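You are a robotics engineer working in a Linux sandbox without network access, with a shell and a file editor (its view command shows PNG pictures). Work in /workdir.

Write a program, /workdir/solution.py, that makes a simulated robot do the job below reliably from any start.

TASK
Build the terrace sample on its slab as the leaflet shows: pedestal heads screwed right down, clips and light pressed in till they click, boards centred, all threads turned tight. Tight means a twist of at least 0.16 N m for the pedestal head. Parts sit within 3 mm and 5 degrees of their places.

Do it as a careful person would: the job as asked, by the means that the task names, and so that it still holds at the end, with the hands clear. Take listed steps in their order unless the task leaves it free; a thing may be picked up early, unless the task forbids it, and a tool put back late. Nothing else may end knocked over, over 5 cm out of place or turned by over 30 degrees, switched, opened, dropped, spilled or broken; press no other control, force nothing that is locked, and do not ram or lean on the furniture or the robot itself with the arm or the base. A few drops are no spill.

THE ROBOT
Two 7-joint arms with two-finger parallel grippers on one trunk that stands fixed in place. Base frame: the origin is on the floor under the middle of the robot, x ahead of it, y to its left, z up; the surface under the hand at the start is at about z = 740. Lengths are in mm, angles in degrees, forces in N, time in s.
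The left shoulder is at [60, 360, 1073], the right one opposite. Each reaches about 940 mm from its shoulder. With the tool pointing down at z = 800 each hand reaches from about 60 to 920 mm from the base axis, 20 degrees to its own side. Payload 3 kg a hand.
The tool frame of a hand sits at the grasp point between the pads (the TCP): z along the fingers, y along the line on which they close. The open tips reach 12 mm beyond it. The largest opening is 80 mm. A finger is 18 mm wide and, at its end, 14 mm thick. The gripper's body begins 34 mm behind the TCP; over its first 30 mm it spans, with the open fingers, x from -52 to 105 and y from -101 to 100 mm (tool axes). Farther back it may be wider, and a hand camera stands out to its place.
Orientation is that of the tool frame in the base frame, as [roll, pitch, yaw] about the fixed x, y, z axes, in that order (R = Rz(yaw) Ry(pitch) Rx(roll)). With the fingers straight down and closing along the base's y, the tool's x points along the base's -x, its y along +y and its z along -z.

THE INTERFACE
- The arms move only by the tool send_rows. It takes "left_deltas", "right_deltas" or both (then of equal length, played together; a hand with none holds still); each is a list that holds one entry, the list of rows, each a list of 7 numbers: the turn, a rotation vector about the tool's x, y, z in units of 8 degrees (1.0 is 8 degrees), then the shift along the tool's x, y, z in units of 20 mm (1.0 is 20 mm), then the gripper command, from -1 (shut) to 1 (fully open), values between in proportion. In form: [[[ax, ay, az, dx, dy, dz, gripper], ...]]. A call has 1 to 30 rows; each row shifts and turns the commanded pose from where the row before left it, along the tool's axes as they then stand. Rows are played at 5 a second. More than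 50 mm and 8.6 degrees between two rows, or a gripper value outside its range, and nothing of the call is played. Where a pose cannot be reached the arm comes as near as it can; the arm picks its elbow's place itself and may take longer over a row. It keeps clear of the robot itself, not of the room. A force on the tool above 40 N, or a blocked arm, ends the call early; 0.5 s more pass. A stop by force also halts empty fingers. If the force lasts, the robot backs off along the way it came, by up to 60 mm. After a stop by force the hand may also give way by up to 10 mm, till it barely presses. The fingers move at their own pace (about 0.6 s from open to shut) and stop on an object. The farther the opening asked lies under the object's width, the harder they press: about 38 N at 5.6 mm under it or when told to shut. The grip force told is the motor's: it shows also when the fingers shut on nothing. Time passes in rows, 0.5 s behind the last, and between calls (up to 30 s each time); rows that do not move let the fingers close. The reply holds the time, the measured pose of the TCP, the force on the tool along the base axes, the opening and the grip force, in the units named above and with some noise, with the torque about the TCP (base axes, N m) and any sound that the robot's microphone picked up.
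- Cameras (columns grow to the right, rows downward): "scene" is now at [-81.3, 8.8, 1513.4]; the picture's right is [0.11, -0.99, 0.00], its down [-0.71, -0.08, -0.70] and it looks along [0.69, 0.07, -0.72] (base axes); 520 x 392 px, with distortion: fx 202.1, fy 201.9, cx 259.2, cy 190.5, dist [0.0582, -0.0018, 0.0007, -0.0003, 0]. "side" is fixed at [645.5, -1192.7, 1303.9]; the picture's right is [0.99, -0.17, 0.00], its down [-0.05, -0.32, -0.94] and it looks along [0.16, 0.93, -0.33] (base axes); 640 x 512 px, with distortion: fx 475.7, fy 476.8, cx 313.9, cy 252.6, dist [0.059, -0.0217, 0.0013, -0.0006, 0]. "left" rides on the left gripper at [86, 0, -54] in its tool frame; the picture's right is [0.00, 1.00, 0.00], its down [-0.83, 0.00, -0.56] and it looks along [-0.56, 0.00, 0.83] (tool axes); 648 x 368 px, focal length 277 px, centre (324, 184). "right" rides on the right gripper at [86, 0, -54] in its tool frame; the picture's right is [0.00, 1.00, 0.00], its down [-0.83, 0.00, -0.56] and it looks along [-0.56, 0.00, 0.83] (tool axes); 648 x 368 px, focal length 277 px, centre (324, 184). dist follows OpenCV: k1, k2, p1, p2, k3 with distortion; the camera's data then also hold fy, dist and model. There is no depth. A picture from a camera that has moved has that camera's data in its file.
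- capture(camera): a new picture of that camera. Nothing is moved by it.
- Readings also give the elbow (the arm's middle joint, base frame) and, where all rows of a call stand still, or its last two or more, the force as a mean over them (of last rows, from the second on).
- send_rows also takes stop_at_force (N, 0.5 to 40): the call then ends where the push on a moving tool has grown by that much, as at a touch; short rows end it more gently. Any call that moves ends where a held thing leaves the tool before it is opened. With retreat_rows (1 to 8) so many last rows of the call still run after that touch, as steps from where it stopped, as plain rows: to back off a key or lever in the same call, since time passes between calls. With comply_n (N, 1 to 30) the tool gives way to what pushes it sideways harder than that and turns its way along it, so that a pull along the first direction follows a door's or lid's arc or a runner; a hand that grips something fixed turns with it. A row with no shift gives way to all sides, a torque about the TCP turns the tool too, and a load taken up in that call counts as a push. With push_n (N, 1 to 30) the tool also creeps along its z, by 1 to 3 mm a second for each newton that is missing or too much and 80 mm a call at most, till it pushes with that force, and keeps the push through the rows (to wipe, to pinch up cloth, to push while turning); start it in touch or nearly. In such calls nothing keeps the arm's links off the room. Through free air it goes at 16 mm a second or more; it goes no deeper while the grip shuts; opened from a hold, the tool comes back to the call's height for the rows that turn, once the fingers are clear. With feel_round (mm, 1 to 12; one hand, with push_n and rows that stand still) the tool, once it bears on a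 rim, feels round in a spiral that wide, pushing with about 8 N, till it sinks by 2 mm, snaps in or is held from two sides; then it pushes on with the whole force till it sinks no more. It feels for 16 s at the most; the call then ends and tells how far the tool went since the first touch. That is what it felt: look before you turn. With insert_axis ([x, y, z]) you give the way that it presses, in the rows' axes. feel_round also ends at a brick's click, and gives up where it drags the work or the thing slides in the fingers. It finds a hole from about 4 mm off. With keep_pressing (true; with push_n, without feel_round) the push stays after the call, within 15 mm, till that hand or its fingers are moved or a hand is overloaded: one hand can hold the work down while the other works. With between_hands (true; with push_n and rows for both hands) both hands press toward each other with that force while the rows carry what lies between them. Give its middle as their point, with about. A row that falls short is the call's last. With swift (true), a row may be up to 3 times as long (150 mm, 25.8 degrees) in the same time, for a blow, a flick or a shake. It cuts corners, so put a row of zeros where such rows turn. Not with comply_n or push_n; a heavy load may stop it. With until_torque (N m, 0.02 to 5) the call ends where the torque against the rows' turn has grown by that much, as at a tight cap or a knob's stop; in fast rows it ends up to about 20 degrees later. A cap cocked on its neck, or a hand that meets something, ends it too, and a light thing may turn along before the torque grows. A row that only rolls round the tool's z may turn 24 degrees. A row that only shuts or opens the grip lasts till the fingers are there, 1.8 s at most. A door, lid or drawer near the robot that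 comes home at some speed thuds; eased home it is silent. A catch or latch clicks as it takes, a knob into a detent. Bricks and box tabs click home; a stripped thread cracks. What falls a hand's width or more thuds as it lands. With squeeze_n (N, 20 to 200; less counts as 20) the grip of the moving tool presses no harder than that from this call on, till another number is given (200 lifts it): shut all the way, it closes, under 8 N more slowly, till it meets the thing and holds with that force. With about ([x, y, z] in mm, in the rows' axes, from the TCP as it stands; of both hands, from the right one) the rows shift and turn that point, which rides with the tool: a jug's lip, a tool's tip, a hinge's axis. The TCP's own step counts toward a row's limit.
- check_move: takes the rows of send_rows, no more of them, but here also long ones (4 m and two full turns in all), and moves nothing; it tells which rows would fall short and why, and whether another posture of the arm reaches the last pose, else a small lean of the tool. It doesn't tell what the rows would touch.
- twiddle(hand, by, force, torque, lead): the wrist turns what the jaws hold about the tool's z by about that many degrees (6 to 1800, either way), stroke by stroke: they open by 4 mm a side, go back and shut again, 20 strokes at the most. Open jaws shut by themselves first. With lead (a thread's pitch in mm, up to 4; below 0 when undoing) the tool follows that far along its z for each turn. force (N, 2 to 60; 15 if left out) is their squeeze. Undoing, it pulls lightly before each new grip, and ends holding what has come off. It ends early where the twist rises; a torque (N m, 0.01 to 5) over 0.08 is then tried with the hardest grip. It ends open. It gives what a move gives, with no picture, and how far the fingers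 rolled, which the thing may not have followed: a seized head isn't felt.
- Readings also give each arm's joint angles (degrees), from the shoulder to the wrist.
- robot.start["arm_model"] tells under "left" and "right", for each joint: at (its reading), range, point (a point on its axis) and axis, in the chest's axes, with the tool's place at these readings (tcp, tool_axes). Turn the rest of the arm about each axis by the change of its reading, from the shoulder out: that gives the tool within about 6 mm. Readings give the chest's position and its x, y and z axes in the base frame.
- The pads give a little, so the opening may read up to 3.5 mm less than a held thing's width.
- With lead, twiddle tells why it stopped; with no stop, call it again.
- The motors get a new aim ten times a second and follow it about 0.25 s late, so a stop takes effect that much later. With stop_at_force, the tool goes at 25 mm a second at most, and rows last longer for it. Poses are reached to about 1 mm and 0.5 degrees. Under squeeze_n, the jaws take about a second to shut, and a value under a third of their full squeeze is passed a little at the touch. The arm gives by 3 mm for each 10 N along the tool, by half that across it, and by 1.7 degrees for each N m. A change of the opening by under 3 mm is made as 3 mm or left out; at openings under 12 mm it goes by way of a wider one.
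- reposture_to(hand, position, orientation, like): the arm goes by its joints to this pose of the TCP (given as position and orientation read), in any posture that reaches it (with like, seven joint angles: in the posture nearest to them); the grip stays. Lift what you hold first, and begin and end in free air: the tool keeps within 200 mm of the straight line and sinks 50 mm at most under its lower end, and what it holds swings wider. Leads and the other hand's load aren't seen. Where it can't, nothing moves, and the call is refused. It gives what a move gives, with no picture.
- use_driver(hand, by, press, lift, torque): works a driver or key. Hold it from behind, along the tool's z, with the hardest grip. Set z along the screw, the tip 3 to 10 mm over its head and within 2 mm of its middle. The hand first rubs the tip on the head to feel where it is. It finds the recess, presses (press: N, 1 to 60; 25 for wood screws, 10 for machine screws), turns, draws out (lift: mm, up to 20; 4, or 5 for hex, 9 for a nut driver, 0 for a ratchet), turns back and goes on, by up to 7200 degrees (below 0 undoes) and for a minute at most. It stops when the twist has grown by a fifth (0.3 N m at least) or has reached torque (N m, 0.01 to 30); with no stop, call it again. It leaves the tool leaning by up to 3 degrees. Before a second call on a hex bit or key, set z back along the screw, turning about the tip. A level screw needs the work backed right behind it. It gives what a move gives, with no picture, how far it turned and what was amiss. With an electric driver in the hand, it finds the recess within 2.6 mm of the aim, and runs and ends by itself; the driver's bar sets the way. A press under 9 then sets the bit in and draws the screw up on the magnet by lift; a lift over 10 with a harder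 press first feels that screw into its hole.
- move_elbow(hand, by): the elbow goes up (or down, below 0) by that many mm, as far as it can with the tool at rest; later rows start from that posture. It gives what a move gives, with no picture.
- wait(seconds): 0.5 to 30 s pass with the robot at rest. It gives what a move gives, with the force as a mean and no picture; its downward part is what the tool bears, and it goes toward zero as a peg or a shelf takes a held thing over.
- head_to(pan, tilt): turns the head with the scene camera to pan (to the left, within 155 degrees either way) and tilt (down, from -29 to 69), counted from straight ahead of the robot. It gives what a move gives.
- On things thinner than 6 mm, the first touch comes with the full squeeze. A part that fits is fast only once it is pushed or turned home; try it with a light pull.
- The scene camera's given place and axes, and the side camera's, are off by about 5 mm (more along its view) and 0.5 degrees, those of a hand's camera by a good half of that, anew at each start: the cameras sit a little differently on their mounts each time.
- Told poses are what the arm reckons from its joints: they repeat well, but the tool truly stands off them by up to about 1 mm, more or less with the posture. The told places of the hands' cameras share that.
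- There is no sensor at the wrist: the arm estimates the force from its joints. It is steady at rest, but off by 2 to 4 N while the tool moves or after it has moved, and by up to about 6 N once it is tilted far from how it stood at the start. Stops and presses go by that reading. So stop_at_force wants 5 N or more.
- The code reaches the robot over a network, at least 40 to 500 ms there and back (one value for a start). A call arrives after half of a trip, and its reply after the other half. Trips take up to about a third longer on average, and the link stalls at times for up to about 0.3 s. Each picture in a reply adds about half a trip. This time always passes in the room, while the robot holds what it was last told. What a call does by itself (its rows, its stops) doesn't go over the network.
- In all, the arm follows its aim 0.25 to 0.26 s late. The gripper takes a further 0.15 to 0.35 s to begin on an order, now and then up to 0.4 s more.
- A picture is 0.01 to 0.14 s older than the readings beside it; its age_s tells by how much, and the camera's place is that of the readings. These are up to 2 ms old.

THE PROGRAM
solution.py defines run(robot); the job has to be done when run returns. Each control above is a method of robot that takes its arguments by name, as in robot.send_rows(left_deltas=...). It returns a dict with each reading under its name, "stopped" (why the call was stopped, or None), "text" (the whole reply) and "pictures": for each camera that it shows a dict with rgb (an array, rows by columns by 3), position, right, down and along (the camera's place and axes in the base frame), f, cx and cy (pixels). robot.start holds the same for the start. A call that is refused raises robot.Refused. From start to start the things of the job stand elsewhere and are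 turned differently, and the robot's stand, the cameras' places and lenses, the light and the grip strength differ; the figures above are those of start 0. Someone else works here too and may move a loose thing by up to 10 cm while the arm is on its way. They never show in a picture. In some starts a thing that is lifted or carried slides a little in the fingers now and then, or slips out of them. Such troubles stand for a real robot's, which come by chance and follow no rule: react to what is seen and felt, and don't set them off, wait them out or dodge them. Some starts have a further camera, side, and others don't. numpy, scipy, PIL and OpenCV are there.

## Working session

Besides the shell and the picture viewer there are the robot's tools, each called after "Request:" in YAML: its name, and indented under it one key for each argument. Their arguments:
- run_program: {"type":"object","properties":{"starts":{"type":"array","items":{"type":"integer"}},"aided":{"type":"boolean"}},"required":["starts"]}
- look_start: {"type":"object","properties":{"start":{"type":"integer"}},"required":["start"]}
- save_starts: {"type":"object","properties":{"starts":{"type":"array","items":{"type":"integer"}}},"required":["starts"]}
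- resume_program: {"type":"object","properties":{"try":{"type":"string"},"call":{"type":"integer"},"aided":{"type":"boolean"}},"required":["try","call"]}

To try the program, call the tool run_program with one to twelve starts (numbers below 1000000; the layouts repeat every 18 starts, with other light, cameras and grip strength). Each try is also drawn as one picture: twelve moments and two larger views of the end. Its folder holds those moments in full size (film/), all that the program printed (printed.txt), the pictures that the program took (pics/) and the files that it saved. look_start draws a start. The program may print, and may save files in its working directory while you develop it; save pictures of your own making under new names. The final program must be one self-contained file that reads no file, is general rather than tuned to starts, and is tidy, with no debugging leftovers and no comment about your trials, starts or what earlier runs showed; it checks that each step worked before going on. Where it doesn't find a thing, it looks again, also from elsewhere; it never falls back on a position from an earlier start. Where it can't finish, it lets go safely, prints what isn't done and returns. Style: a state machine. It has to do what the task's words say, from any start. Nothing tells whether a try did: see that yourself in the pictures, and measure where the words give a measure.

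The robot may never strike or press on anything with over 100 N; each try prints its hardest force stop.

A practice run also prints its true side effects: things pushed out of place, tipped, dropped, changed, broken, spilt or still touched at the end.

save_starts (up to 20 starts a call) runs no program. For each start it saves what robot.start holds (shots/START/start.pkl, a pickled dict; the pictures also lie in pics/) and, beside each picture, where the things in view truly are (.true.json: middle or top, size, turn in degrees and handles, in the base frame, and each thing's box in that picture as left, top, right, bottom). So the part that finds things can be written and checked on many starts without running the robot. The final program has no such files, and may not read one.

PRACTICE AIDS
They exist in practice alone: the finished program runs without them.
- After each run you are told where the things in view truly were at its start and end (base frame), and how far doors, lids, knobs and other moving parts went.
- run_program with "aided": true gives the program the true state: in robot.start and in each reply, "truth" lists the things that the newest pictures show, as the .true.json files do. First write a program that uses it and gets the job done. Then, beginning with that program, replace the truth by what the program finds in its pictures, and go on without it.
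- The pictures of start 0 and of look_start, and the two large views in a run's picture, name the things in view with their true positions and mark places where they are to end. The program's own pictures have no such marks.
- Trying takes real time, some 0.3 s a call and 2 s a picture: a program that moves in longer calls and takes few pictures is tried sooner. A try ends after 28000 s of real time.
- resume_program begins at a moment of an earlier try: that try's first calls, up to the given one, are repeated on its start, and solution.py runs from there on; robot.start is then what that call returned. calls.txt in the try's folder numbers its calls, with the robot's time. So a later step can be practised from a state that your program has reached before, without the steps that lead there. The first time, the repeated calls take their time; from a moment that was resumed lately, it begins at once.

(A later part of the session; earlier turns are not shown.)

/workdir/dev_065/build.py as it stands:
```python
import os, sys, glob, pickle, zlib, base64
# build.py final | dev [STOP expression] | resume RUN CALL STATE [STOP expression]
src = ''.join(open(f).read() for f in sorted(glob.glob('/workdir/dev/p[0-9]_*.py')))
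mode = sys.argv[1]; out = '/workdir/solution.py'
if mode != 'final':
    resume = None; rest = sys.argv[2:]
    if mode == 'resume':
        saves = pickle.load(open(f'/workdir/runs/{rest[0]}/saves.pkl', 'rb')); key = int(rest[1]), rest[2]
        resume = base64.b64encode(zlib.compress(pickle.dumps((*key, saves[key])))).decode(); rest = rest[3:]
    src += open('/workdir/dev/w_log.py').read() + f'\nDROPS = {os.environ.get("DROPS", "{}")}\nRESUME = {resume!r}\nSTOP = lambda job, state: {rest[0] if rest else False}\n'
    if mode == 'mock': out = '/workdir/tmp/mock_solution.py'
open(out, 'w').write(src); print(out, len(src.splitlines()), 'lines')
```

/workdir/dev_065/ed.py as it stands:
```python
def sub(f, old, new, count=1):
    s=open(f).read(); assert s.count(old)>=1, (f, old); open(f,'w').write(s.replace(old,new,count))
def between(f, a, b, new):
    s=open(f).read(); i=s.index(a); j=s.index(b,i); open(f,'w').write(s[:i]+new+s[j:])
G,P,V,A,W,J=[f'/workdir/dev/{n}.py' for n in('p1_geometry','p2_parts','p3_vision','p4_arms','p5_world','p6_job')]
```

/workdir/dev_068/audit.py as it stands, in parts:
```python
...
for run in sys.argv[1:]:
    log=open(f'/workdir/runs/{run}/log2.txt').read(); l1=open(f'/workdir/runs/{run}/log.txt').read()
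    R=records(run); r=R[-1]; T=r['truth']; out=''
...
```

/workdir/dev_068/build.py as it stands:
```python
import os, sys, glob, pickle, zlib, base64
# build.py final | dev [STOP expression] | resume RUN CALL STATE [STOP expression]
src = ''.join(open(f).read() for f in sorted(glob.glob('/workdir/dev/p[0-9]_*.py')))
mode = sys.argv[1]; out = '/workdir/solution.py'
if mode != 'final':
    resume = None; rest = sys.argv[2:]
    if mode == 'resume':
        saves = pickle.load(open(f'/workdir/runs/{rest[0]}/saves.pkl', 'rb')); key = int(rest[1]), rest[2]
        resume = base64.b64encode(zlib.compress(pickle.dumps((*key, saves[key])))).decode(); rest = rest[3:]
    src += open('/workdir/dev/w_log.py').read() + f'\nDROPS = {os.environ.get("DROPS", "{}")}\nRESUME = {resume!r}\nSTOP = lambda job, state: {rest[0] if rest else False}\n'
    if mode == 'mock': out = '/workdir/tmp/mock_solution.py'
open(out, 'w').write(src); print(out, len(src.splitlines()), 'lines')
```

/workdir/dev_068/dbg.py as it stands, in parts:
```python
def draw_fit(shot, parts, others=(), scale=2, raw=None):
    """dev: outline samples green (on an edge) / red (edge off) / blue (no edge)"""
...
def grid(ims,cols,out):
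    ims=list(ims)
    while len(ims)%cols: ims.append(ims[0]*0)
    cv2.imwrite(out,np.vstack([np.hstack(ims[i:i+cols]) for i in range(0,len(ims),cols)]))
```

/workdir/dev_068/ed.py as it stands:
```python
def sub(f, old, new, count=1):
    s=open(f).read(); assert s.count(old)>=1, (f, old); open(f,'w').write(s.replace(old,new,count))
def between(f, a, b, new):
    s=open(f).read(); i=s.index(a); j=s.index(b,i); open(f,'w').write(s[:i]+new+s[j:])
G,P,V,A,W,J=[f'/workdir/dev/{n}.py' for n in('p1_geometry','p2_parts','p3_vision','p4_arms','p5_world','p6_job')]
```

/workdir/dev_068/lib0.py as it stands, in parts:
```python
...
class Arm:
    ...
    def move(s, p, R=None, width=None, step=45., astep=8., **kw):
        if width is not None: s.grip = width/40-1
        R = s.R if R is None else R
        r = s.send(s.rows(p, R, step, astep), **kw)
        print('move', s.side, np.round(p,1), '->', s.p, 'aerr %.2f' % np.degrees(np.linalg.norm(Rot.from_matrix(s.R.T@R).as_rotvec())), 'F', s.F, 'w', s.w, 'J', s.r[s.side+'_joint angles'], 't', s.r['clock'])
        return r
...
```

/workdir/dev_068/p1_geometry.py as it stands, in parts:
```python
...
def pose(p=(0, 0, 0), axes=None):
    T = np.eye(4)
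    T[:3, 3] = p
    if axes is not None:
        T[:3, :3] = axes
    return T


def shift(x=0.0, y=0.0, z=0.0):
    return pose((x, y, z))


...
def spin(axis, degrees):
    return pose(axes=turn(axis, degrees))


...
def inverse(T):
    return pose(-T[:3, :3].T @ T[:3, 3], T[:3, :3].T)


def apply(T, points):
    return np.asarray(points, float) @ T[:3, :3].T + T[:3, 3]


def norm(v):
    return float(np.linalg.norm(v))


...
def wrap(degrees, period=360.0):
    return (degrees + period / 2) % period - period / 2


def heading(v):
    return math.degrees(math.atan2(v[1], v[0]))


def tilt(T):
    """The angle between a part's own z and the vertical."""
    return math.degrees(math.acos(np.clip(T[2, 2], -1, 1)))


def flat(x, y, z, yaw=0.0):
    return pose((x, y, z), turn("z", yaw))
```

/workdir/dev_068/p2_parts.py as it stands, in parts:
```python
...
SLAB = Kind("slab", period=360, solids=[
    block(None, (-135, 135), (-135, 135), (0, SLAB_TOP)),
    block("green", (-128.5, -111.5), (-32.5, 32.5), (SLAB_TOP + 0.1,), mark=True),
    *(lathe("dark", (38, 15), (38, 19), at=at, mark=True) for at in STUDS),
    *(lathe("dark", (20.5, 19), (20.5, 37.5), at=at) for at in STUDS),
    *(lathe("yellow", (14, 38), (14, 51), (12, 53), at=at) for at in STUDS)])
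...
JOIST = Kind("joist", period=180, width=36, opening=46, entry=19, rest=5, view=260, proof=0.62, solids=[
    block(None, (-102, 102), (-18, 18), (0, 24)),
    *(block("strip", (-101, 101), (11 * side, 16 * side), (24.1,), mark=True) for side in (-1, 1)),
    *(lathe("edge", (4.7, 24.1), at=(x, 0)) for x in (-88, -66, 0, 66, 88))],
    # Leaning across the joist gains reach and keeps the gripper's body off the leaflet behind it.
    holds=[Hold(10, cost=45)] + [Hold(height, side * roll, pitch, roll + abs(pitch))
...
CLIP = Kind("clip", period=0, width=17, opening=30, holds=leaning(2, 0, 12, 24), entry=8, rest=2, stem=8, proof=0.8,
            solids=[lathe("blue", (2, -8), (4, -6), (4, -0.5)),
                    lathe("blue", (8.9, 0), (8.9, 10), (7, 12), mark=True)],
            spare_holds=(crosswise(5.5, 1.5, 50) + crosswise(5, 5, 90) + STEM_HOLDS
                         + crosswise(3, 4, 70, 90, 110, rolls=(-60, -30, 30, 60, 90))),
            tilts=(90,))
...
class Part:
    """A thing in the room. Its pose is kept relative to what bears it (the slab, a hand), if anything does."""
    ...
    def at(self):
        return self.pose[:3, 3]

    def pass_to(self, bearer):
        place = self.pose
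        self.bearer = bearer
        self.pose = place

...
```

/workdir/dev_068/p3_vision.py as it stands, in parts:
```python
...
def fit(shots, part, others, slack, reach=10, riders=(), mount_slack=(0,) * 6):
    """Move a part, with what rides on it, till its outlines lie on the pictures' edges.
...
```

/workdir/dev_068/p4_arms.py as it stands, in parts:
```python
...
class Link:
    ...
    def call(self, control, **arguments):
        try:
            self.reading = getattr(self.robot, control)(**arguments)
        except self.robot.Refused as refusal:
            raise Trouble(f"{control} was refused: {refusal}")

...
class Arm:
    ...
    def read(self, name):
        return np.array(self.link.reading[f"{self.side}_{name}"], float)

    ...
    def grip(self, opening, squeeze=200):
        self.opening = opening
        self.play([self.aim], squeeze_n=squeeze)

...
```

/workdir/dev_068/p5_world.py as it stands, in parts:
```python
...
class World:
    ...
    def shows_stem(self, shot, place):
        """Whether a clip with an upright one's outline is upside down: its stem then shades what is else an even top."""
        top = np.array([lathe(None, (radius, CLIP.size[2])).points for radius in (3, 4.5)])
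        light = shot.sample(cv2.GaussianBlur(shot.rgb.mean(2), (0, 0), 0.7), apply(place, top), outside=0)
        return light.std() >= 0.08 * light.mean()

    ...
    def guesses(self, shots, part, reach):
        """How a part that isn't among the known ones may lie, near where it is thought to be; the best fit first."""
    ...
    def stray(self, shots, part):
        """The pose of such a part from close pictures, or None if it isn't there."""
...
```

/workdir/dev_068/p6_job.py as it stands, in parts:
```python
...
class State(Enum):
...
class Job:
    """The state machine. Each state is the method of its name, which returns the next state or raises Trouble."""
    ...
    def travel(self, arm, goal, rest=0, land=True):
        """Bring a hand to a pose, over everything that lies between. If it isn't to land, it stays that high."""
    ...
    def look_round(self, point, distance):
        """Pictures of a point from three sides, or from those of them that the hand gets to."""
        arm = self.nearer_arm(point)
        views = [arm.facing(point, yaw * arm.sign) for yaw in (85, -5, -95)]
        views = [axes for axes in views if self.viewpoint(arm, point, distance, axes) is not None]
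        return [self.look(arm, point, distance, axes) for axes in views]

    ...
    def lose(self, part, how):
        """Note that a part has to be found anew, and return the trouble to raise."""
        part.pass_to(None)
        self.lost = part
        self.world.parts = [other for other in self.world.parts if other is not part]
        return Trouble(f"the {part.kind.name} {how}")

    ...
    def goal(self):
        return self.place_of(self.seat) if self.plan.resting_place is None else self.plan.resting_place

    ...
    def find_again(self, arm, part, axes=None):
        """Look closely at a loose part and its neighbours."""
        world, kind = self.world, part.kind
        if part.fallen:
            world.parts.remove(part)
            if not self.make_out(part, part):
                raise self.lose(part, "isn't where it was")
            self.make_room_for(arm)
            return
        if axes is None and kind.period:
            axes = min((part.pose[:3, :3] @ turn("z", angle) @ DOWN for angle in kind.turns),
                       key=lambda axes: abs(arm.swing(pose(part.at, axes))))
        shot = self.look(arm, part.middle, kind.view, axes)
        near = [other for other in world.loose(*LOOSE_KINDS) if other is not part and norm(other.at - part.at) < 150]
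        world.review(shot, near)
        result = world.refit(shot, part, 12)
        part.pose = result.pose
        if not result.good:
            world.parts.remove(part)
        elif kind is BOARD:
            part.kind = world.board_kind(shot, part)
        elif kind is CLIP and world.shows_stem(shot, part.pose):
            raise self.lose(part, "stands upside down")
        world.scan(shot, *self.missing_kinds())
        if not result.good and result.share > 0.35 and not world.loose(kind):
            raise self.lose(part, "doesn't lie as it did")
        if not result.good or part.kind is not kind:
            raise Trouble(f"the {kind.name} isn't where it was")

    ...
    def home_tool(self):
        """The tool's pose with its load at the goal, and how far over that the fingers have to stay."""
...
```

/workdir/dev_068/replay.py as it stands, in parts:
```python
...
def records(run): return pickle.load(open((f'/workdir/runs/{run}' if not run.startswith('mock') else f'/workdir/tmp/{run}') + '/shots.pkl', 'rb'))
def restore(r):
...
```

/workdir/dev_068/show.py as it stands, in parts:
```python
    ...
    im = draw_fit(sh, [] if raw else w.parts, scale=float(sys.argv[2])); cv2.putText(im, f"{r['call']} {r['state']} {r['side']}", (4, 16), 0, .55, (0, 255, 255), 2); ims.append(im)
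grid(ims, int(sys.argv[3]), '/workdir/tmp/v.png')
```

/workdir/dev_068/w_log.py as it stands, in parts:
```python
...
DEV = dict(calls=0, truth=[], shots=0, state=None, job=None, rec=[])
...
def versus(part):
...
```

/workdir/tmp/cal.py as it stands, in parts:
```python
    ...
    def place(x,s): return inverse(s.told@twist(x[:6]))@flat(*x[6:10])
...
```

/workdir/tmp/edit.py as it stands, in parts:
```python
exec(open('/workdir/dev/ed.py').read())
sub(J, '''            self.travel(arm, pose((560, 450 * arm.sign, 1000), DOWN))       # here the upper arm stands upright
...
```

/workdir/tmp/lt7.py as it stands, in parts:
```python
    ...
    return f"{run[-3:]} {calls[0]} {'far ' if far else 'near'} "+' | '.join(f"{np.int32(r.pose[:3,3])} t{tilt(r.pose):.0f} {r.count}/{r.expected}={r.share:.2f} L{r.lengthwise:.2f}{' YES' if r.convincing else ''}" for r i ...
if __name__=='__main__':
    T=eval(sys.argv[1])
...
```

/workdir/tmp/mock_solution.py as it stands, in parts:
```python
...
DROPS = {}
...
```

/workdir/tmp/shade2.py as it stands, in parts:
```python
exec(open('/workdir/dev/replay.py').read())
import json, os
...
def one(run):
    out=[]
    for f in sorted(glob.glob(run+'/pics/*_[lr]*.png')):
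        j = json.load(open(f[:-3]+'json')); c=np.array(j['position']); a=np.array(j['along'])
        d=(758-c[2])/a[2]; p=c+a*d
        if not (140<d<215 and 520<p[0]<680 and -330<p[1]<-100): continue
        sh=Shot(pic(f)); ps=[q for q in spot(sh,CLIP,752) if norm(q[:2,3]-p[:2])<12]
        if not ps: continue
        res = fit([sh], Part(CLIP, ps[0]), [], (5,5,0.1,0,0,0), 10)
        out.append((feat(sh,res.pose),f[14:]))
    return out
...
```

```bash
cd /workdir && python3 - <<'E'
exec(open('/workdir/dev/ed.py').read())
sub(W,"light.std() >= 0.08 * light.mean()","light.std() >= 0.13 * light.mean()")
sub(J,"elif kind is CLIP and world.shows_stem(shot, part.pose):","elif kind is CLIP and part is not self.lost and world.shows_stem(shot, part.pose):")
open('/workdir/dev/w_log.py','a').write('''

_choose, _carry = Job.choose, Job.carry
def _choose2(self):
    if DROPS.get('toss'):
        for seat in self.seats[:8]: seat.part = seat.part or Part(seat.kind, np.eye(4))
    return _choose(self)
def _carry2(self):
    k = self.seats.index(self.seat); arm, part = self.plan.arm, self.plan.part
    if not DROPS.get('toss') or k not in (8, 9): return _carry(self)
    if k in DEV.setdefault('tossed', []):
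        state = _carry(self)
        if state is State.LOWER and self.plan.resting_place is None:
            print('    ! over its seat:', versus(part)); self.plan.resting_place = DEV['origin']; self.seat.part = part; DEV['done'] = part
            return _carry(self)
        return state
    DEV['tossed'].append(k); DEV['origin'] = self.vacated[-1][1]
    rng = np.random.default_rng(int(abs(part.at[0]) * 1000) + DROPS['toss'])
    t = rng.uniform(0.15, 0.8); at = (1 - t) * part.at + t * self.goal[:3, 3]; at[2] = self.world.table + 115; at[0] = min(at[0], 800)
    yaw = heading(part.pose[:, 0]); yaw += t * wrap(heading(self.home_tool()[0][:, 0]) - heading(arm.aim[:, 0]))
    roll = rng.choice((-1, 1)) * rng.uniform(30, 55)
    self.travel(arm, flat(*at, yaw) @ spin('x', roll) @ inverse(part.local))
    arm.load = None; self.lose(part, 'tossed'); arm.grip(80); self.link.call('wait', seconds=1)
    arm.move(shift(z=60) @ arm.aim)
    print('    ! tossed at', at, 'roll', round(roll))
    if not DROPS.get('probe'): return State.FIND_FALLEN
    n = len(DEV['rec']); self.look_round(np.append(at[:2], self.world.table + 12), 310)
    ts = [t for r in DEV['rec'][n:] for t in r['truth'] if t['name'] == 'aluminium joist']
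    t = min(ts, key=lambda t: norm(t['centre'][:2] - at[:2])); print('Landed', t['centre'], t['yaw'], t['tilt'])
    self.look_round(np.array(t['centre']), 260); self.seat.part = part; self.lost = None
    return State.CHOOSE
_release = Job.release
def _release2(self):
    state = _release(self)
    if DEV.get('done'): DEV['done'].pass_to(Part(SLAB, np.eye(4))); DEV['done'] = self.lost = None
    return state
Job.choose, Job.carry, Job.release = _choose2, _carry2, _release2
''')
E
DROPS="{'toss':1,'probe':1}" python3 dev/build.py dev "job.seats[9].part is not None and state.name=='CHOOSE'"
```

```text
/workdir/solution.py 2150 lines
```

Request:
run_program:
  starts: [281,283,284,285,286,287,290,295]
  aided: true

```text
start 281: the program ran to its end; ended at 183 s after 84 calls; force stops 0; side effects: none; picture: runs/069_start281/film.png
truly, at the start (base frame, mm): pedestal slab middle [744.0, 54.0, 766.0], turned -93.0 degrees; joist pad middle [696.0, -276.0, 744.0], turned -91.0 degrees; joist pad middle [643.0, -363.0, 744.0], turned -100.0 degrees; joist pad middle [715.0, -336.0, 744.0], turned -93.0 degrees; joist pad middle [782.0, -392.0, 744.0], turned -102.0 degrees; aluminium joist middle [852.0, 416.0, 752.0], turned -9.0 degrees; aluminium joist middle [855.0, -253.0, 752.0], turned 4.0 degrees; reeded teak board middle [570.0, 384.0, 750.0], turned -90.0 degrees; drilled teak board middle [763.0, 349.0, 750.0], turned -90.0 degrees; reeded teak board middle [661.0, 358.0, 750.0], turned -96.0 degrees; pedestal head middle [690.0, -134.0, 766.0], turned -99.0 degrees; pedestal head middle [709.0, -211.0, 766.0], turned -87.0 degrees; pedestal head middle [780.0, -143.0, 766.0], turned -84.0 degrees; pedestal head middle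 [785.0, -213.0, 766.0], turned -90.0 degrees; board clip middle [574.0, -135.0, 754.0], turned -96.0 degrees; board clip middle [569.0, -182.0, 754.0], turned -96.0 degrees
truly, at the end (base frame, mm): pedestal slab middle [689.0, 54.0, 766.0], turned -93.0 degrees; joist pad middle [696.0, -276.0, 744.0], turned -91.0 degrees; joist pad middle [643.0, -363.0, 744.0], turned -100.0 degrees; joist pad middle [715.0, -336.0, 744.0], turned -93.0 degrees; joist pad middle [782.0, -392.0, 744.0], turned -102.0 degrees; aluminium joist middle [728.0, 208.0, 771.0], turned 71.0 degrees; aluminium joist middle [883.0, -230.0, 752.0], turned -19.0 degrees; reeded teak board middle [570.0, 384.0, 750.0], turned -90.0 degrees; drilled teak board middle [763.0, 349.0, 750.0], turned -90.0 degrees; reeded teak board middle [661.0, 358.0, 750.0], turned -96.0 degrees; pedestal head middle [690.0, -134.0, 766.0], turned -99.0 degrees; pedestal head middle [654.0, -209.0, 766.0], turned -70.0 degrees; pedestal head middle [780.0, -143.0, 766.0], turned -84.0 degrees; pedestal head middle [734.0, -203.0, 766.0], turned -64.0 degrees; board clip middle [574.0, -135.0, 754.0], turned -96.0 degrees; board clip middle [569.0, -182.0, 754.0], turned -96.0 degrees
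16 log lines; last: [68] t183 CARRY>CHOOSE cpu0.3 joist [ 800.6 -213.8  854.9] err [-89.5  17.8 112.5] dyaw 6.5 tilt 37.3/0 | slab [689.1  53.3 739.3] err [ 0.1 -0.7 -0.2
Landed [728.0, 208.0, 771.0] 71.0 2
Landed [883.0, -230.0, 752.0] -19.0 0

start 283: the program ran to its end; ended at 162 s after 79 calls; force stops 0; side effects: none; picture: runs/069_start283/film.png
truly, at the start (base frame, mm): pedestal slab middle [734.0, 69.0, 766.0], turned -84.0 degrees; joist pad middle [712.0, -292.0, 744.0], turned -94.0 degrees; joist pad middle [656.0, -386.0, 744.0], turned -123.0 degrees; joist pad middle [775.0, -284.0, 744.0], turned -89.0 degrees; joist pad middle [777.0, -356.0, 744.0], turned -112.0 degrees; aluminium joist middle [878.0, 374.0, 752.0], turned 0.0 degrees; aluminium joist middle [876.0, -267.0, 752.0], turned 16.0 degrees; reeded teak board middle [596.0, 398.0, 750.0], turned -85.0 degrees; drilled teak board middle [804.0, 363.0, 750.0], turned -95.0 degrees; reeded teak board middle [710.0, 401.0, 750.0], turned -94.0 degrees; pedestal head middle [717.0, -144.0, 766.0], turned -91.0 degrees; pedestal head middle [693.0, -219.0, 766.0], turned -92.0 degrees; pedestal head middle [788.0, -140.0, 766.0], turned -89.0 degrees; pedestal head middle [785.0, -213.0, 766.0], turned -90.0 degrees; board clip middle [580.0, -142.0, 754.0], turned -91.0 degrees; board clip middle [579.0, -190.0, 754.0], turned -91.0 degrees
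truly, at the end (base frame, mm): pedestal slab middle [665.0, 68.0, 766.0], turned -84.0 degrees; joist pad middle [712.0, -292.0, 744.0], turned -94.0 degrees; joist pad middle [656.0, -386.0, 744.0], turned -123.0 degrees; joist pad middle [775.0, -284.0, 744.0], turned -89.0 degrees; joist pad middle [777.0, -356.0, 744.0], turned -112.0 degrees; aluminium joist middle [712.0, 257.0, 766.0], turned -87.0 degrees; aluminium joist middle [754.0, -109.0, 752.0], turned -71.0 degrees; reeded teak board middle [595.0, 399.0, 750.0], turned -85.0 degrees; drilled teak board middle [804.0, 364.0, 750.0], turned -95.0 degrees; reeded teak board middle [710.0, 401.0, 750.0], turned -94.0 degrees; pedestal head middle [730.0, -181.0, 766.0], turned -91.0 degrees; pedestal head middle [693.0, -219.0, 766.0], turned -92.0 degrees; pedestal head middle [798.0, -165.0, 766.0], turned -71.0 degrees; pedestal head middle [785.0, -216.0, 766.0], turned -92.0 degrees; board clip middle [580.0, -142.0, 754.0], turned -91.0 degrees; board clip middle [579.0, -190.0, 754.0], turned -91.0 degrees
16 log lines; last: [63] t162 CARRY>CHOOSE cpu0.3 joist [ 744.7 -102.3  856.7] err [-15.2  13.5 112.7] dyaw 21.9 tilt 48.5/0 | slab [665.1  67.6 740.5] err [ 0.1 -0.4  1.
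Landed [712.0, 257.0, 766.0] -87.0 172
Landed [754.0, -109.0, 752.0] -71.0 0

start 284: the program ran to its end; ended at 190 s after 89 calls; force stops 0; side effects: none; picture: runs/069_start284/film.png
truly, at the start (base frame, mm): pedestal slab middle [742.0, 54.0, 766.0], turned -92.0 degrees; joist pad middle [696.0, -280.0, 744.0], turned -87.0 degrees; joist pad middle [645.0, -391.0, 744.0], turned -86.0 degrees; joist pad middle [784.0, -299.0, 744.0], turned -87.0 degrees; joist pad middle [815.0, -406.0, 744.0], turned -98.0 degrees; aluminium joist middle [837.0, 334.0, 752.0], turned -1.0 degrees; aluminium joist middle [887.0, -251.0, 752.0], turned -11.0 degrees; reeded teak board middle [578.0, 396.0, 750.0], turned -90.0 degrees; drilled teak board middle [765.0, 371.0, 750.0], turned -92.0 degrees; reeded teak board middle [653.0, 341.0, 750.0], turned -90.0 degrees; pedestal head middle [706.0, -138.0, 766.0], turned -76.0 degrees; pedestal head middle [693.0, -213.0, 766.0], turned -94.0 degrees; pedestal head middle [790.0, -131.0, 766.0], turned -99.0 degrees; pedestal head middle [776.0, -220.0, 766.0], turned -81.0 degrees; board clip middle [554.0, -138.0, 754.0], turned -80.0 degrees; board clip middle [562.0, -186.0, 754.0], turned -80.0 degrees
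truly, at the end (base frame, mm): pedestal slab middle [688.0, 54.0, 766.0], turned -92.0 degrees; joist pad middle [696.0, -280.0, 744.0], turned -87.0 degrees; joist pad middle [645.0, -391.0, 744.0], turned -86.0 degrees; joist pad middle [784.0, -299.0, 744.0], turned -87.0 degrees; joist pad middle [815.0, -406.0, 744.0], turned -98.0 degrees; aluminium joist middle [750.0, 228.0, 765.0], turned -106.0 degrees; aluminium joist middle [875.0, -248.0, 758.0], turned -19.0 degrees; reeded teak board middle [578.0, 396.0, 750.0], turned -90.0 degrees; drilled teak board middle [766.0, 373.0, 750.0], turned -92.0 degrees; reeded teak board middle [653.0, 341.0, 750.0], turned -90.0 degrees; pedestal head middle [706.0, -136.0, 766.0], turned -76.0 degrees; pedestal head middle [652.0, -209.0, 766.0], turned -83.0 degrees; pedestal head middle [790.0, -131.0, 766.0], turned -99.0 degrees; pedestal head middle [697.0, -187.0, 772.0], turned -38.0 degrees; board clip middle [554.0, -138.0, 754.0], turned -81.0 degrees; board clip middle [562.0, -186.0, 754.0], turned -81.0 degrees
18 log lines; last: [73] t190 CARRY>CHOOSE cpu0.3 joist [ 799.  -222.5  855.4] err [-82.6  28.5 107. ] dyaw -5.8 tilt 37.2/90 | slab [688.6  53.5 739.6] err [ 0.6 -0.5  0
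Landed [750.0, 228.0, 765.0] -106.0 173
Landed [875.0, -248.0, 758.0] -19.0 90

start 285: the program ran to its end; ended at 194 s after 84 calls; force stops 0; side effects: none; picture: runs/069_start285/film.png
truly, at the start (base frame, mm): pedestal slab middle [748.0, 60.0, 766.0], turned -87.0 degrees; joist pad middle [697.0, -296.0, 744.0], turned -113.0 degrees; joist pad middle [680.0, -396.0, 744.0], turned -116.0 degrees; joist pad middle [796.0, -280.0, 744.0], turned -91.0 degrees; joist pad middle [783.0, -348.0, 744.0], turned -54.0 degrees; aluminium joist middle [865.0, 399.0, 752.0], turned 8.0 degrees; aluminium joist middle [884.0, -267.0, 752.0], turned 12.0 degrees; reeded teak board middle [583.0, 390.0, 750.0], turned -87.0 degrees; drilled teak board middle [772.0, 367.0, 750.0], turned -95.0 degrees; reeded teak board middle [676.0, 385.0, 750.0], turned -85.0 degrees; pedestal head middle [710.0, -131.0, 766.0], turned -79.0 degrees; pedestal head middle [705.0, -222.0, 766.0], turned -98.0 degrees; pedestal head middle [786.0, -125.0, 766.0], turned -90.0 degrees; pedestal head middle [791.0, -213.0, 766.0], turned -93.0 degrees; board clip middle [564.0, -120.0, 754.0], turned -89.0 degrees; board clip middle [565.0, -168.0, 754.0], turned -89.0 degrees
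truly, at the end (base frame, mm): pedestal slab middle [675.0, 60.0, 766.0], turned -87.0 degrees; joist pad middle [697.0, -296.0, 744.0], turned -113.0 degrees; joist pad middle [680.0, -396.0, 744.0], turned -116.0 degrees; joist pad middle [796.0, -280.0, 744.0], turned -91.0 degrees; joist pad middle [783.0, -348.0, 744.0], turned -54.0 degrees; aluminium joist middle [723.0, 208.0, 771.0], turned 92.0 degrees; aluminium joist middle [798.0, -134.0, 752.0], turned -35.0 degrees; reeded teak board middle [583.0, 390.0, 750.0], turned -87.0 degrees; drilled teak board middle [772.0, 367.0, 750.0], turned -95.0 degrees; reeded teak board middle [676.0, 385.0, 750.0], turned -85.0 degrees; pedestal head middle [707.0, -131.0, 766.0], turned -78.0 degrees; pedestal head middle [698.0, -223.0, 766.0], turned -93.0 degrees; pedestal head middle [751.0, -106.0, 766.0], turned -104.0 degrees; pedestal head middle [813.0, -227.0, 766.0], turned -94.0 degrees; board clip middle [564.0, -120.0, 754.0], turned -89.0 degrees; board clip middle [565.0, -168.0, 754.0], turned -89.0 degrees
16 log lines; last: [68] t194 CARRY>CHOOSE cpu0.3 joist [ 793.8 -155.7  855.8] err [-11.4 -17.  112.2] dyaw 2.6 tilt 45.7/0 | slab [675.3  60.  739.6] err [ 0.3 -0.   0.1
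Landed [723.0, 208.0, 771.0] 92.0 75
Landed [798.0, -134.0, 752.0] -35.0 0

start 286: the program ran to its end; ended at 158 s after 79 calls; force stops 0; side effects: none; picture: runs/069_start286/film.png
truly, at the start (base frame, mm): pedestal slab middle [739.0, 55.0, 766.0], turned -88.0 degrees; joist pad middle [702.0, -295.0, 744.0], turned -92.0 degrees; joist pad middle [695.0, -390.0, 744.0], turned -111.0 degrees; joist pad middle [762.0, -289.0, 744.0], turned -77.0 degrees; joist pad middle [781.0, -399.0, 744.0], turned -77.0 degrees; aluminium joist middle [864.0, 410.0, 752.0], turned 5.0 degrees; aluminium joist middle [849.0, -255.0, 752.0], turned -1.0 degrees; reeded teak board middle [589.0, 402.0, 750.0], turned -98.0 degrees; drilled teak board middle [758.0, 333.0, 750.0], turned -92.0 degrees; reeded teak board middle [680.0, 365.0, 750.0], turned -90.0 degrees; pedestal head middle [702.0, -130.0, 766.0], turned -90.0 degrees; pedestal head middle [702.0, -213.0, 766.0], turned -90.0 degrees; pedestal head middle [772.0, -137.0, 766.0], turned -88.0 degrees; pedestal head middle [782.0, -215.0, 766.0], turned -91.0 degrees; board clip middle [585.0, -151.0, 754.0], turned -99.0 degrees; board clip middle [578.0, -198.0, 754.0], turned -99.0 degrees
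truly, at the end (base frame, mm): pedestal slab middle [680.0, 55.0, 766.0], turned -88.0 degrees; joist pad middle [702.0, -295.0, 744.0], turned -92.0 degrees; joist pad middle [695.0, -390.0, 744.0], turned -111.0 degrees; joist pad middle [762.0, -289.0, 744.0], turned -77.0 degrees; joist pad middle [781.0, -399.0, 744.0], turned -77.0 degrees; aluminium joist middle [805.0, 290.0, 769.0], turned 38.0 degrees; aluminium joist middle [791.0, -151.0, 758.0], turned -34.0 degrees; reeded teak board middle [589.0, 402.0, 750.0], turned -98.0 degrees; drilled teak board middle [758.0, 333.0, 750.0], turned -92.0 degrees; reeded teak board middle [680.0, 365.0, 750.0], turned -90.0 degrees; pedestal head middle [682.0, -127.0, 766.0], turned -71.0 degrees; pedestal head middle [701.0, -213.0, 766.0], turned -90.0 degrees; pedestal head middle [735.0, -103.0, 766.0], turned -36.0 degrees; pedestal head middle [815.0, -255.0, 766.0], turned -106.0 degrees; board clip middle [585.0, -151.0, 754.0], turned -99.0 degrees; board clip middle [578.0, -198.0, 754.0], turned -99.0 degrees
17 log lines; last: [63] t158 CARRY>CHOOSE cpu0.3 joist [ 774.1 -150.1  856.4] err [-11.1  -4.3 107.5] dyaw -6.4 tilt 40.4/90 | slab [679.5  56.1 739.8] err [-0.5  1.1  0
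Landed [805.0, 290.0, 769.0] 38.0 13
Landed [791.0, -151.0, 758.0] -34.0 90

start 287: the program ran to its end; ended at 192 s after 87 calls; force stops 0; side effects: none; picture: runs/069_start287/film.png
truly, at the start (base frame, mm): pedestal slab middle [746.0, 76.0, 766.0], turned -94.0 degrees; joist pad middle [714.0, -293.0, 744.0], turned -90.0 degrees; joist pad middle [706.0, -363.0, 744.0], turned -105.0 degrees; joist pad middle [790.0, -288.0, 744.0], turned -87.0 degrees; joist pad middle [869.0, -357.0, 744.0], turned -69.0 degrees; aluminium joist middle [861.0, 377.0, 752.0], turned 3.0 degrees; aluminium joist middle [859.0, -211.0, 752.0], turned -5.0 degrees; reeded teak board middle [591.0, 408.0, 750.0], turned -93.0 degrees; drilled teak board middle [769.0, 378.0, 750.0], turned -88.0 degrees; reeded teak board middle [680.0, 365.0, 750.0], turned -90.0 degrees; pedestal head middle [638.0, -120.0, 766.0], turned -95.0 degrees; pedestal head middle [701.0, -218.0, 766.0], turned -77.0 degrees; pedestal head middle [781.0, -130.0, 766.0], turned -104.0 degrees; pedestal head middle [785.0, -213.0, 766.0], turned -90.0 degrees; board clip middle [576.0, -190.0, 754.0], turned -91.0 degrees; board clip middle [575.0, -238.0, 754.0], turned -91.0 degrees
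truly, at the end (base frame, mm): pedestal slab middle [681.0, 76.0, 766.0], turned -94.0 degrees; joist pad middle [714.0, -293.0, 744.0], turned -90.0 degrees; joist pad middle [706.0, -363.0, 744.0], turned -105.0 degrees; joist pad middle [790.0, -288.0, 744.0], turned -87.0 degrees; joist pad middle [869.0, -357.0, 744.0], turned -69.0 degrees; aluminium joist middle [820.0, 352.0, 752.0], turned 1.0 degrees; aluminium joist middle [842.0, -178.0, 752.0], turned -5.0 degrees; reeded teak board middle [591.0, 408.0, 750.0], turned -93.0 degrees; drilled teak board middle [769.0, 378.0, 750.0], turned -88.0 degrees; reeded teak board middle [680.0, 365.0, 750.0], turned -90.0 degrees; pedestal head middle [638.0, -120.0, 766.0], turned -95.0 degrees; pedestal head middle [701.0, -218.0, 766.0], turned -77.0 degrees; pedestal head middle [781.0, -130.0, 766.0], turned -104.0 degrees; pedestal head middle [785.0, -213.0, 766.0], turned -90.0 degrees; board clip middle [576.0, -190.0, 754.0], turned -91.0 degrees; board clip middle [575.0, -238.0, 754.0], turned -91.0 degrees
20 log lines; last: [71] t192 CARRY>CHOOSE cpu0.3 joist [ 840.5 -179.1  825.8] err [ 0.8 -2.  85.6] dyaw -4.3 tilt 12.0/0 | slab [680.1  76.  739.8] err [-0.9  0.   0.3] 
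Landed [820.0, 352.0, 752.0] 1.0 0
Landed [842.0, -178.0, 752.0] -5.0 0

start 290: the program ran to its end; ended at 191 s after 94 calls; force stops 0; side effects: none; picture: runs/069_start290/film.png
truly, at the start (base frame, mm): pedestal slab middle [736.0, 66.0, 766.0], turned -87.0 degrees; joist pad middle [706.0, -294.0, 744.0], turned -79.0 degrees; joist pad middle [661.0, -375.0, 744.0], turned -97.0 degrees; joist pad middle [777.0, -294.0, 744.0], turned -115.0 degrees; joist pad middle [812.0, -383.0, 744.0], turned -81.0 degrees; aluminium joist middle [855.0, 420.0, 752.0], turned 11.0 degrees; aluminium joist middle [855.0, -225.0, 752.0], turned -2.0 degrees; reeded teak board middle [594.0, 373.0, 750.0], turned -92.0 degrees; drilled teak board middle [769.0, 377.0, 750.0], turned -90.0 degrees; reeded teak board middle [680.0, 396.0, 750.0], turned -92.0 degrees; pedestal head middle [712.0, -117.0, 766.0], turned -92.0 degrees; pedestal head middle [708.0, -194.0, 766.0], turned -94.0 degrees; pedestal head middle [785.0, -130.0, 766.0], turned -90.0 degrees; pedestal head middle [783.0, -208.0, 766.0], turned -93.0 degrees; board clip middle [583.0, -144.0, 754.0], turned -87.0 degrees; board clip middle [586.0, -192.0, 754.0], turned -87.0 degrees
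truly, at the end (base frame, mm): pedestal slab middle [670.0, 66.0, 766.0], turned -87.0 degrees; joist pad middle [706.0, -294.0, 744.0], turned -79.0 degrees; joist pad middle [661.0, -375.0, 744.0], turned -97.0 degrees; joist pad middle [777.0, -294.0, 744.0], turned -115.0 degrees; joist pad middle [812.0, -383.0, 744.0], turned -81.0 degrees; aluminium joist middle [835.0, 388.0, 752.0], turned -8.0 degrees; aluminium joist middle [707.0, -91.0, 758.0], turned -87.0 degrees; reeded teak board middle [594.0, 373.0, 750.0], turned -92.0 degrees; drilled teak board middle [769.0, 377.0, 750.0], turned -90.0 degrees; reeded teak board middle [680.0, 396.0, 750.0], turned -92.0 degrees; pedestal head middle [723.0, -146.0, 766.0], turned -80.0 degrees; pedestal head middle [708.0, -196.0, 766.0], turned -94.0 degrees; pedestal head middle [785.0, -130.0, 766.0], turned -90.0 degrees; pedestal head middle [783.0, -208.0, 766.0], turned -93.0 degrees; board clip middle [583.0, -144.0, 754.0], turned -87.0 degrees; board clip middle [586.0, -192.0, 754.0], turned -87.0 degrees
21 log lines; last: [78] t191 CARRY>CHOOSE cpu0.3 joist [717.3 -70.3 856.3] err [  7.8  27.3 108. ] dyaw 17.7 tilt 36.0/90 | slab [669.5  65.8 740.6] err [-0.5 -0.2  1.1]
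Landed [835.0, 388.0, 752.0] -8.0 0
Landed [707.0, -91.0, 758.0] -87.0 90

start 295: the program ran to its end; ended at 211 s after 95 calls; force stops 0; side effects: none; picture: runs/069_start295/film.png
truly, at the start (base frame, mm): pedestal slab middle [739.0, 76.0, 766.0], turned -96.0 degrees; joist pad middle [696.0, -296.0, 744.0], turned -94.0 degrees; joist pad middle [715.0, -360.0, 744.0], turned -83.0 degrees; joist pad middle [778.0, -292.0, 744.0], turned -88.0 degrees; joist pad middle [841.0, -385.0, 744.0], turned -87.0 degrees; aluminium joist middle [861.0, 418.0, 752.0], turned -13.0 degrees; aluminium joist middle [864.0, -239.0, 752.0], turned 0.0 degrees; reeded teak board middle [571.0, 381.0, 750.0], turned -88.0 degrees; drilled teak board middle [756.0, 368.0, 750.0], turned -89.0 degrees; reeded teak board middle [671.0, 393.0, 750.0], turned -89.0 degrees; pedestal head middle [701.0, -142.0, 766.0], turned -97.0 degrees; pedestal head middle [714.0, -224.0, 766.0], turned -85.0 degrees; pedestal head middle [780.0, -120.0, 766.0], turned -83.0 degrees; pedestal head middle [795.0, -220.0, 766.0], turned -95.0 degrees; board clip middle [589.0, -151.0, 754.0], turned -93.0 degrees; board clip middle [586.0, -199.0, 754.0], turned -93.0 degrees
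truly, at the end (base frame, mm): pedestal slab middle [685.0, 76.0, 766.0], turned -96.0 degrees; joist pad middle [696.0, -296.0, 744.0], turned -94.0 degrees; joist pad middle [715.0, -360.0, 744.0], turned -83.0 degrees; joist pad middle [778.0, -292.0, 744.0], turned -88.0 degrees; joist pad middle [841.0, -385.0, 744.0], turned -87.0 degrees; aluminium joist middle [845.0, 354.0, 758.0], turned 11.0 degrees; aluminium joist middle [864.0, -239.0, 752.0], turned 0.0 degrees; reeded teak board middle [571.0, 381.0, 750.0], turned -88.0 degrees; drilled teak board middle [756.0, 368.0, 750.0], turned -89.0 degrees; reeded teak board middle [671.0, 393.0, 750.0], turned -89.0 degrees; pedestal head middle [701.0, -142.0, 766.0], turned -97.0 degrees; pedestal head middle [714.0, -224.0, 766.0], turned -85.0 degrees; pedestal head middle [780.0, -120.0, 766.0], turned -83.0 degrees; pedestal head middle [795.0, -220.0, 766.0], turned -95.0 degrees; board clip middle [589.0, -151.0, 754.0], turned -93.0 degrees; board clip middle [586.0, -199.0, 754.0], turned -93.0 degrees
25 log lines; last: [89] t207 LOWER>RELEASE cpu0.0 off [ 0.2 -0.2 -0. ] F[ 0.7 -0.8  0.7]
Landed [845.0, 354.0, 758.0] 11.0 90
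CARRY: the right arm was stopped: stopped in row 4 (right hand): the held thing left the tool; the commanded pose is now
```

```bash
cd /workdir && cat dev/dbg.py && cat > dev/rolled_test.py <<'E'
exec(open('/workdir/dev/replay.py').read())
import re
from multiprocessing import Pool
def cases():
    for d in sorted(glob.glob('/workdir/runs/069_*')):
        run = d.split('/')[-1]; rs = records(run)
        landed = [eval(re.sub(r'\] (\S+) ', r'], \1, ', l[7:])) for l in open(d + '/log.txt') if l.startswith('Landed')]
        for seat, true in zip((8, 9), landed):
            mine = [r for r in rs if r['state'] == 'CARRY' and r['seat'] == seat]
            close = [r for r in mine if norm(np.cross(r['pic']['along'], np.subtract(true[0], r['pic']['position']))) < 6][-3:]
            yield run[-3:], [r for r in mine if not any(r is c for c in close)], close, true
def one(case):
    run, far, close, true = case; t = time.time()
    shots = [restore(r)[0] for r in far]; w = restore(far[-1])[1]; sh = shots[0]
    at = apply(sh.camera, (0, 0, (752 - sh.camera[2, 3]) / sh.camera[2, 2])); part = Part(JOIST, flat(*at[:2], w.table))
    g = w.guesses(shots, part, 190)
    line = f"{run} true {true} far{len(far)} " + str([int(norm(q.middle - true[0])) for k, q in enumerate(g) if all(norm(q.middle - o.middle) > 45 for o in g[:k])][:3])
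    shots = [restore(r)[0] for r in close]; part = Part(JOIST, flat(true[0][0] + 10, true[0][1] - 10, w.table)); place = w.stray(shots, part)
    if place is None: line += ' NONE'
    else:
        part.pose = place; line += f' close{len(close)} err {part.middle - true[0]} yaw {wrap(heading(place[:, 0]) - true[1] - 90, 180):.1f} tilt {tilt(place):.0f}'
        for k in (JOIST, globals().get('BAR', JOIST)):
            r = fit(shots, Part(k, place), w.parts, (0.01,) * 3 + (0,) * 3, 2); line += f' {r.share:.2f}+{r.lengthwise:.2f}'
    ims = []
    for sh in (shots * 3)[:3]:
        im = draw_fit(sh, [part] if place is not None else [], scale=1); H, W = im.shape[:2]
        ims.append(cv2.resize(cv2.getRectSubPix(im, (280, 280), (W / 2, H / 2)), (200, 200)))
    return line + ' %.0fs' % (time.time() - t), ims
if __name__ == '__main__':
    cv2.setNumThreads(1)
    with Pool(6) as p: out = p.map(one, [c for i, c in enumerate(cases()) if len(sys.argv) < 2 or str(i) in sys.argv])
    for i, (l, _) in enumerate(out): print(i, l)
    grid(sum((o[1] for o in out), []), 9, '/workdir/tmp/v.png')
E
OMP_NUM_THREADS=1 python3 dev/rolled_test.py; nproc
```

```text
def draw_fit(shot, parts, others=(), scale=2, raw=None):
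    """dev: outline samples green (on an edge) / red (edge off) / blue (no edge)"""
    im = cv2.resize(np.uint8(np.clip(shot.rgb*170,0,255))[:,:,::-1], None, fx=scale, fy=scale, interpolation=cv2.INTER_CUBIC)
    for part in parts:
        rest=[(o.kind.solids,o.pose) for o in [*others,*parts] if o is not part]
        for colour,points,pixels,normals in visible_outlines(shot,shot.camera,[(part.kind.solids,part.pose)],rest):
            off,seen=find_edges(shot,colour,pixels,normals,2)
            for p,o,s in zip(pixels,off,seen):
                cv2.circle(im,tuple(np.round((p+.5)*scale-.5).astype(int).tolist()),1,(255,120,0) if not s else (0,255,0) if abs(o)<.9 else (0,0,255),-1)
    return im[::-1,::-1].copy()
def grid(ims,cols,out):
    ims=list(ims)
    while len(ims)%cols: ims.append(ims[0]*0)
    cv2.imwrite(out,np.vstack([np.hstack(ims[i:i+cols]) for i in range(0,len(ims),cols)]))
0 281 true ([728.0, 208.0, 771.0], 71.0, 2) far3 [1, 187, 49] close3 err [-0.3  0.4 -0.7] yaw -0.2 tilt 2 0.99+0.97 0.99+0.97 17s
1 281 true ([883.0, -230.0, 752.0], -19.0, 0) far3 [1, 272, 282] close3 err [-0.5 -0.7 -1.2] yaw 0.3 tilt 0 0.98+0.97 0.98+0.97 16s
2 283 true ([712.0, 257.0, 766.0], -87.0, 172) far3 [230, 266, 179] NONE 17s
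3 283 true ([754.0, -109.0, 752.0], -71.0, 0) far3 [8, 172, 97] close3 err [ 0.6 -0.1 -0.2] yaw 0.2 tilt 0 0.99+0.99 0.99+0.99 17s
4 284 true ([750.0, 228.0, 765.0], -106.0, 173) far3 [226, 226, 189] NONE 16s
5 284 true ([875.0, -248.0, 758.0], -19.0, 90) far3 [186] NONE 13s
6 285 true ([723.0, 208.0, 771.0], 92.0, 75) far3 [177, 164] NONE 16s
7 285 true ([798.0, -134.0, 752.0], -35.0, 0) far3 [53, 166] close3 err [ 0.1  0.2 -1. ] yaw -0.3 tilt 0 0.99+1.00 0.99+1.00 17s
8 286 true ([805.0, 290.0, 769.0], 38.0, 13) far3 [9, 125, 186] close3 err [-0.1  0.8 -0.2] yaw -1.3 tilt 12 0.96+0.79 0.96+0.79 16s
9 286 true ([791.0, -151.0, 758.0], -34.0, 90) far3 [164, 88] NONE 16s
10 287 true ([820.0, 352.0, 752.0], 1.0, 0) far3 [9, 216, 296] close3 err [-0.9  0.8 -0.3] yaw -0.3 tilt 0 0.98+0.94 0.98+0.94 17s
11 287 true ([842.0, -178.0, 752.0], -5.0, 0) far3 [] close3 err [-0.7 -0.1 -0.9] yaw 0.3 tilt 0 1.00+0.98 1.00+0.98 16s
12 290 true ([835.0, 388.0, 752.0], -8.0, 0) far3 [1, 66, 226] close3 err [0.4 0.7 0.3] yaw 0.1 tilt 0 0.98+0.95 0.98+0.95 10s
13 290 true ([707.0, -91.0, 758.0], -87.0, 90) far3 [20, 58, 242] NONE 8s
14 295 true ([845.0, 354.0, 758.0], 11.0, 90) far3 [252, 309, 302] NONE 6s
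2
```

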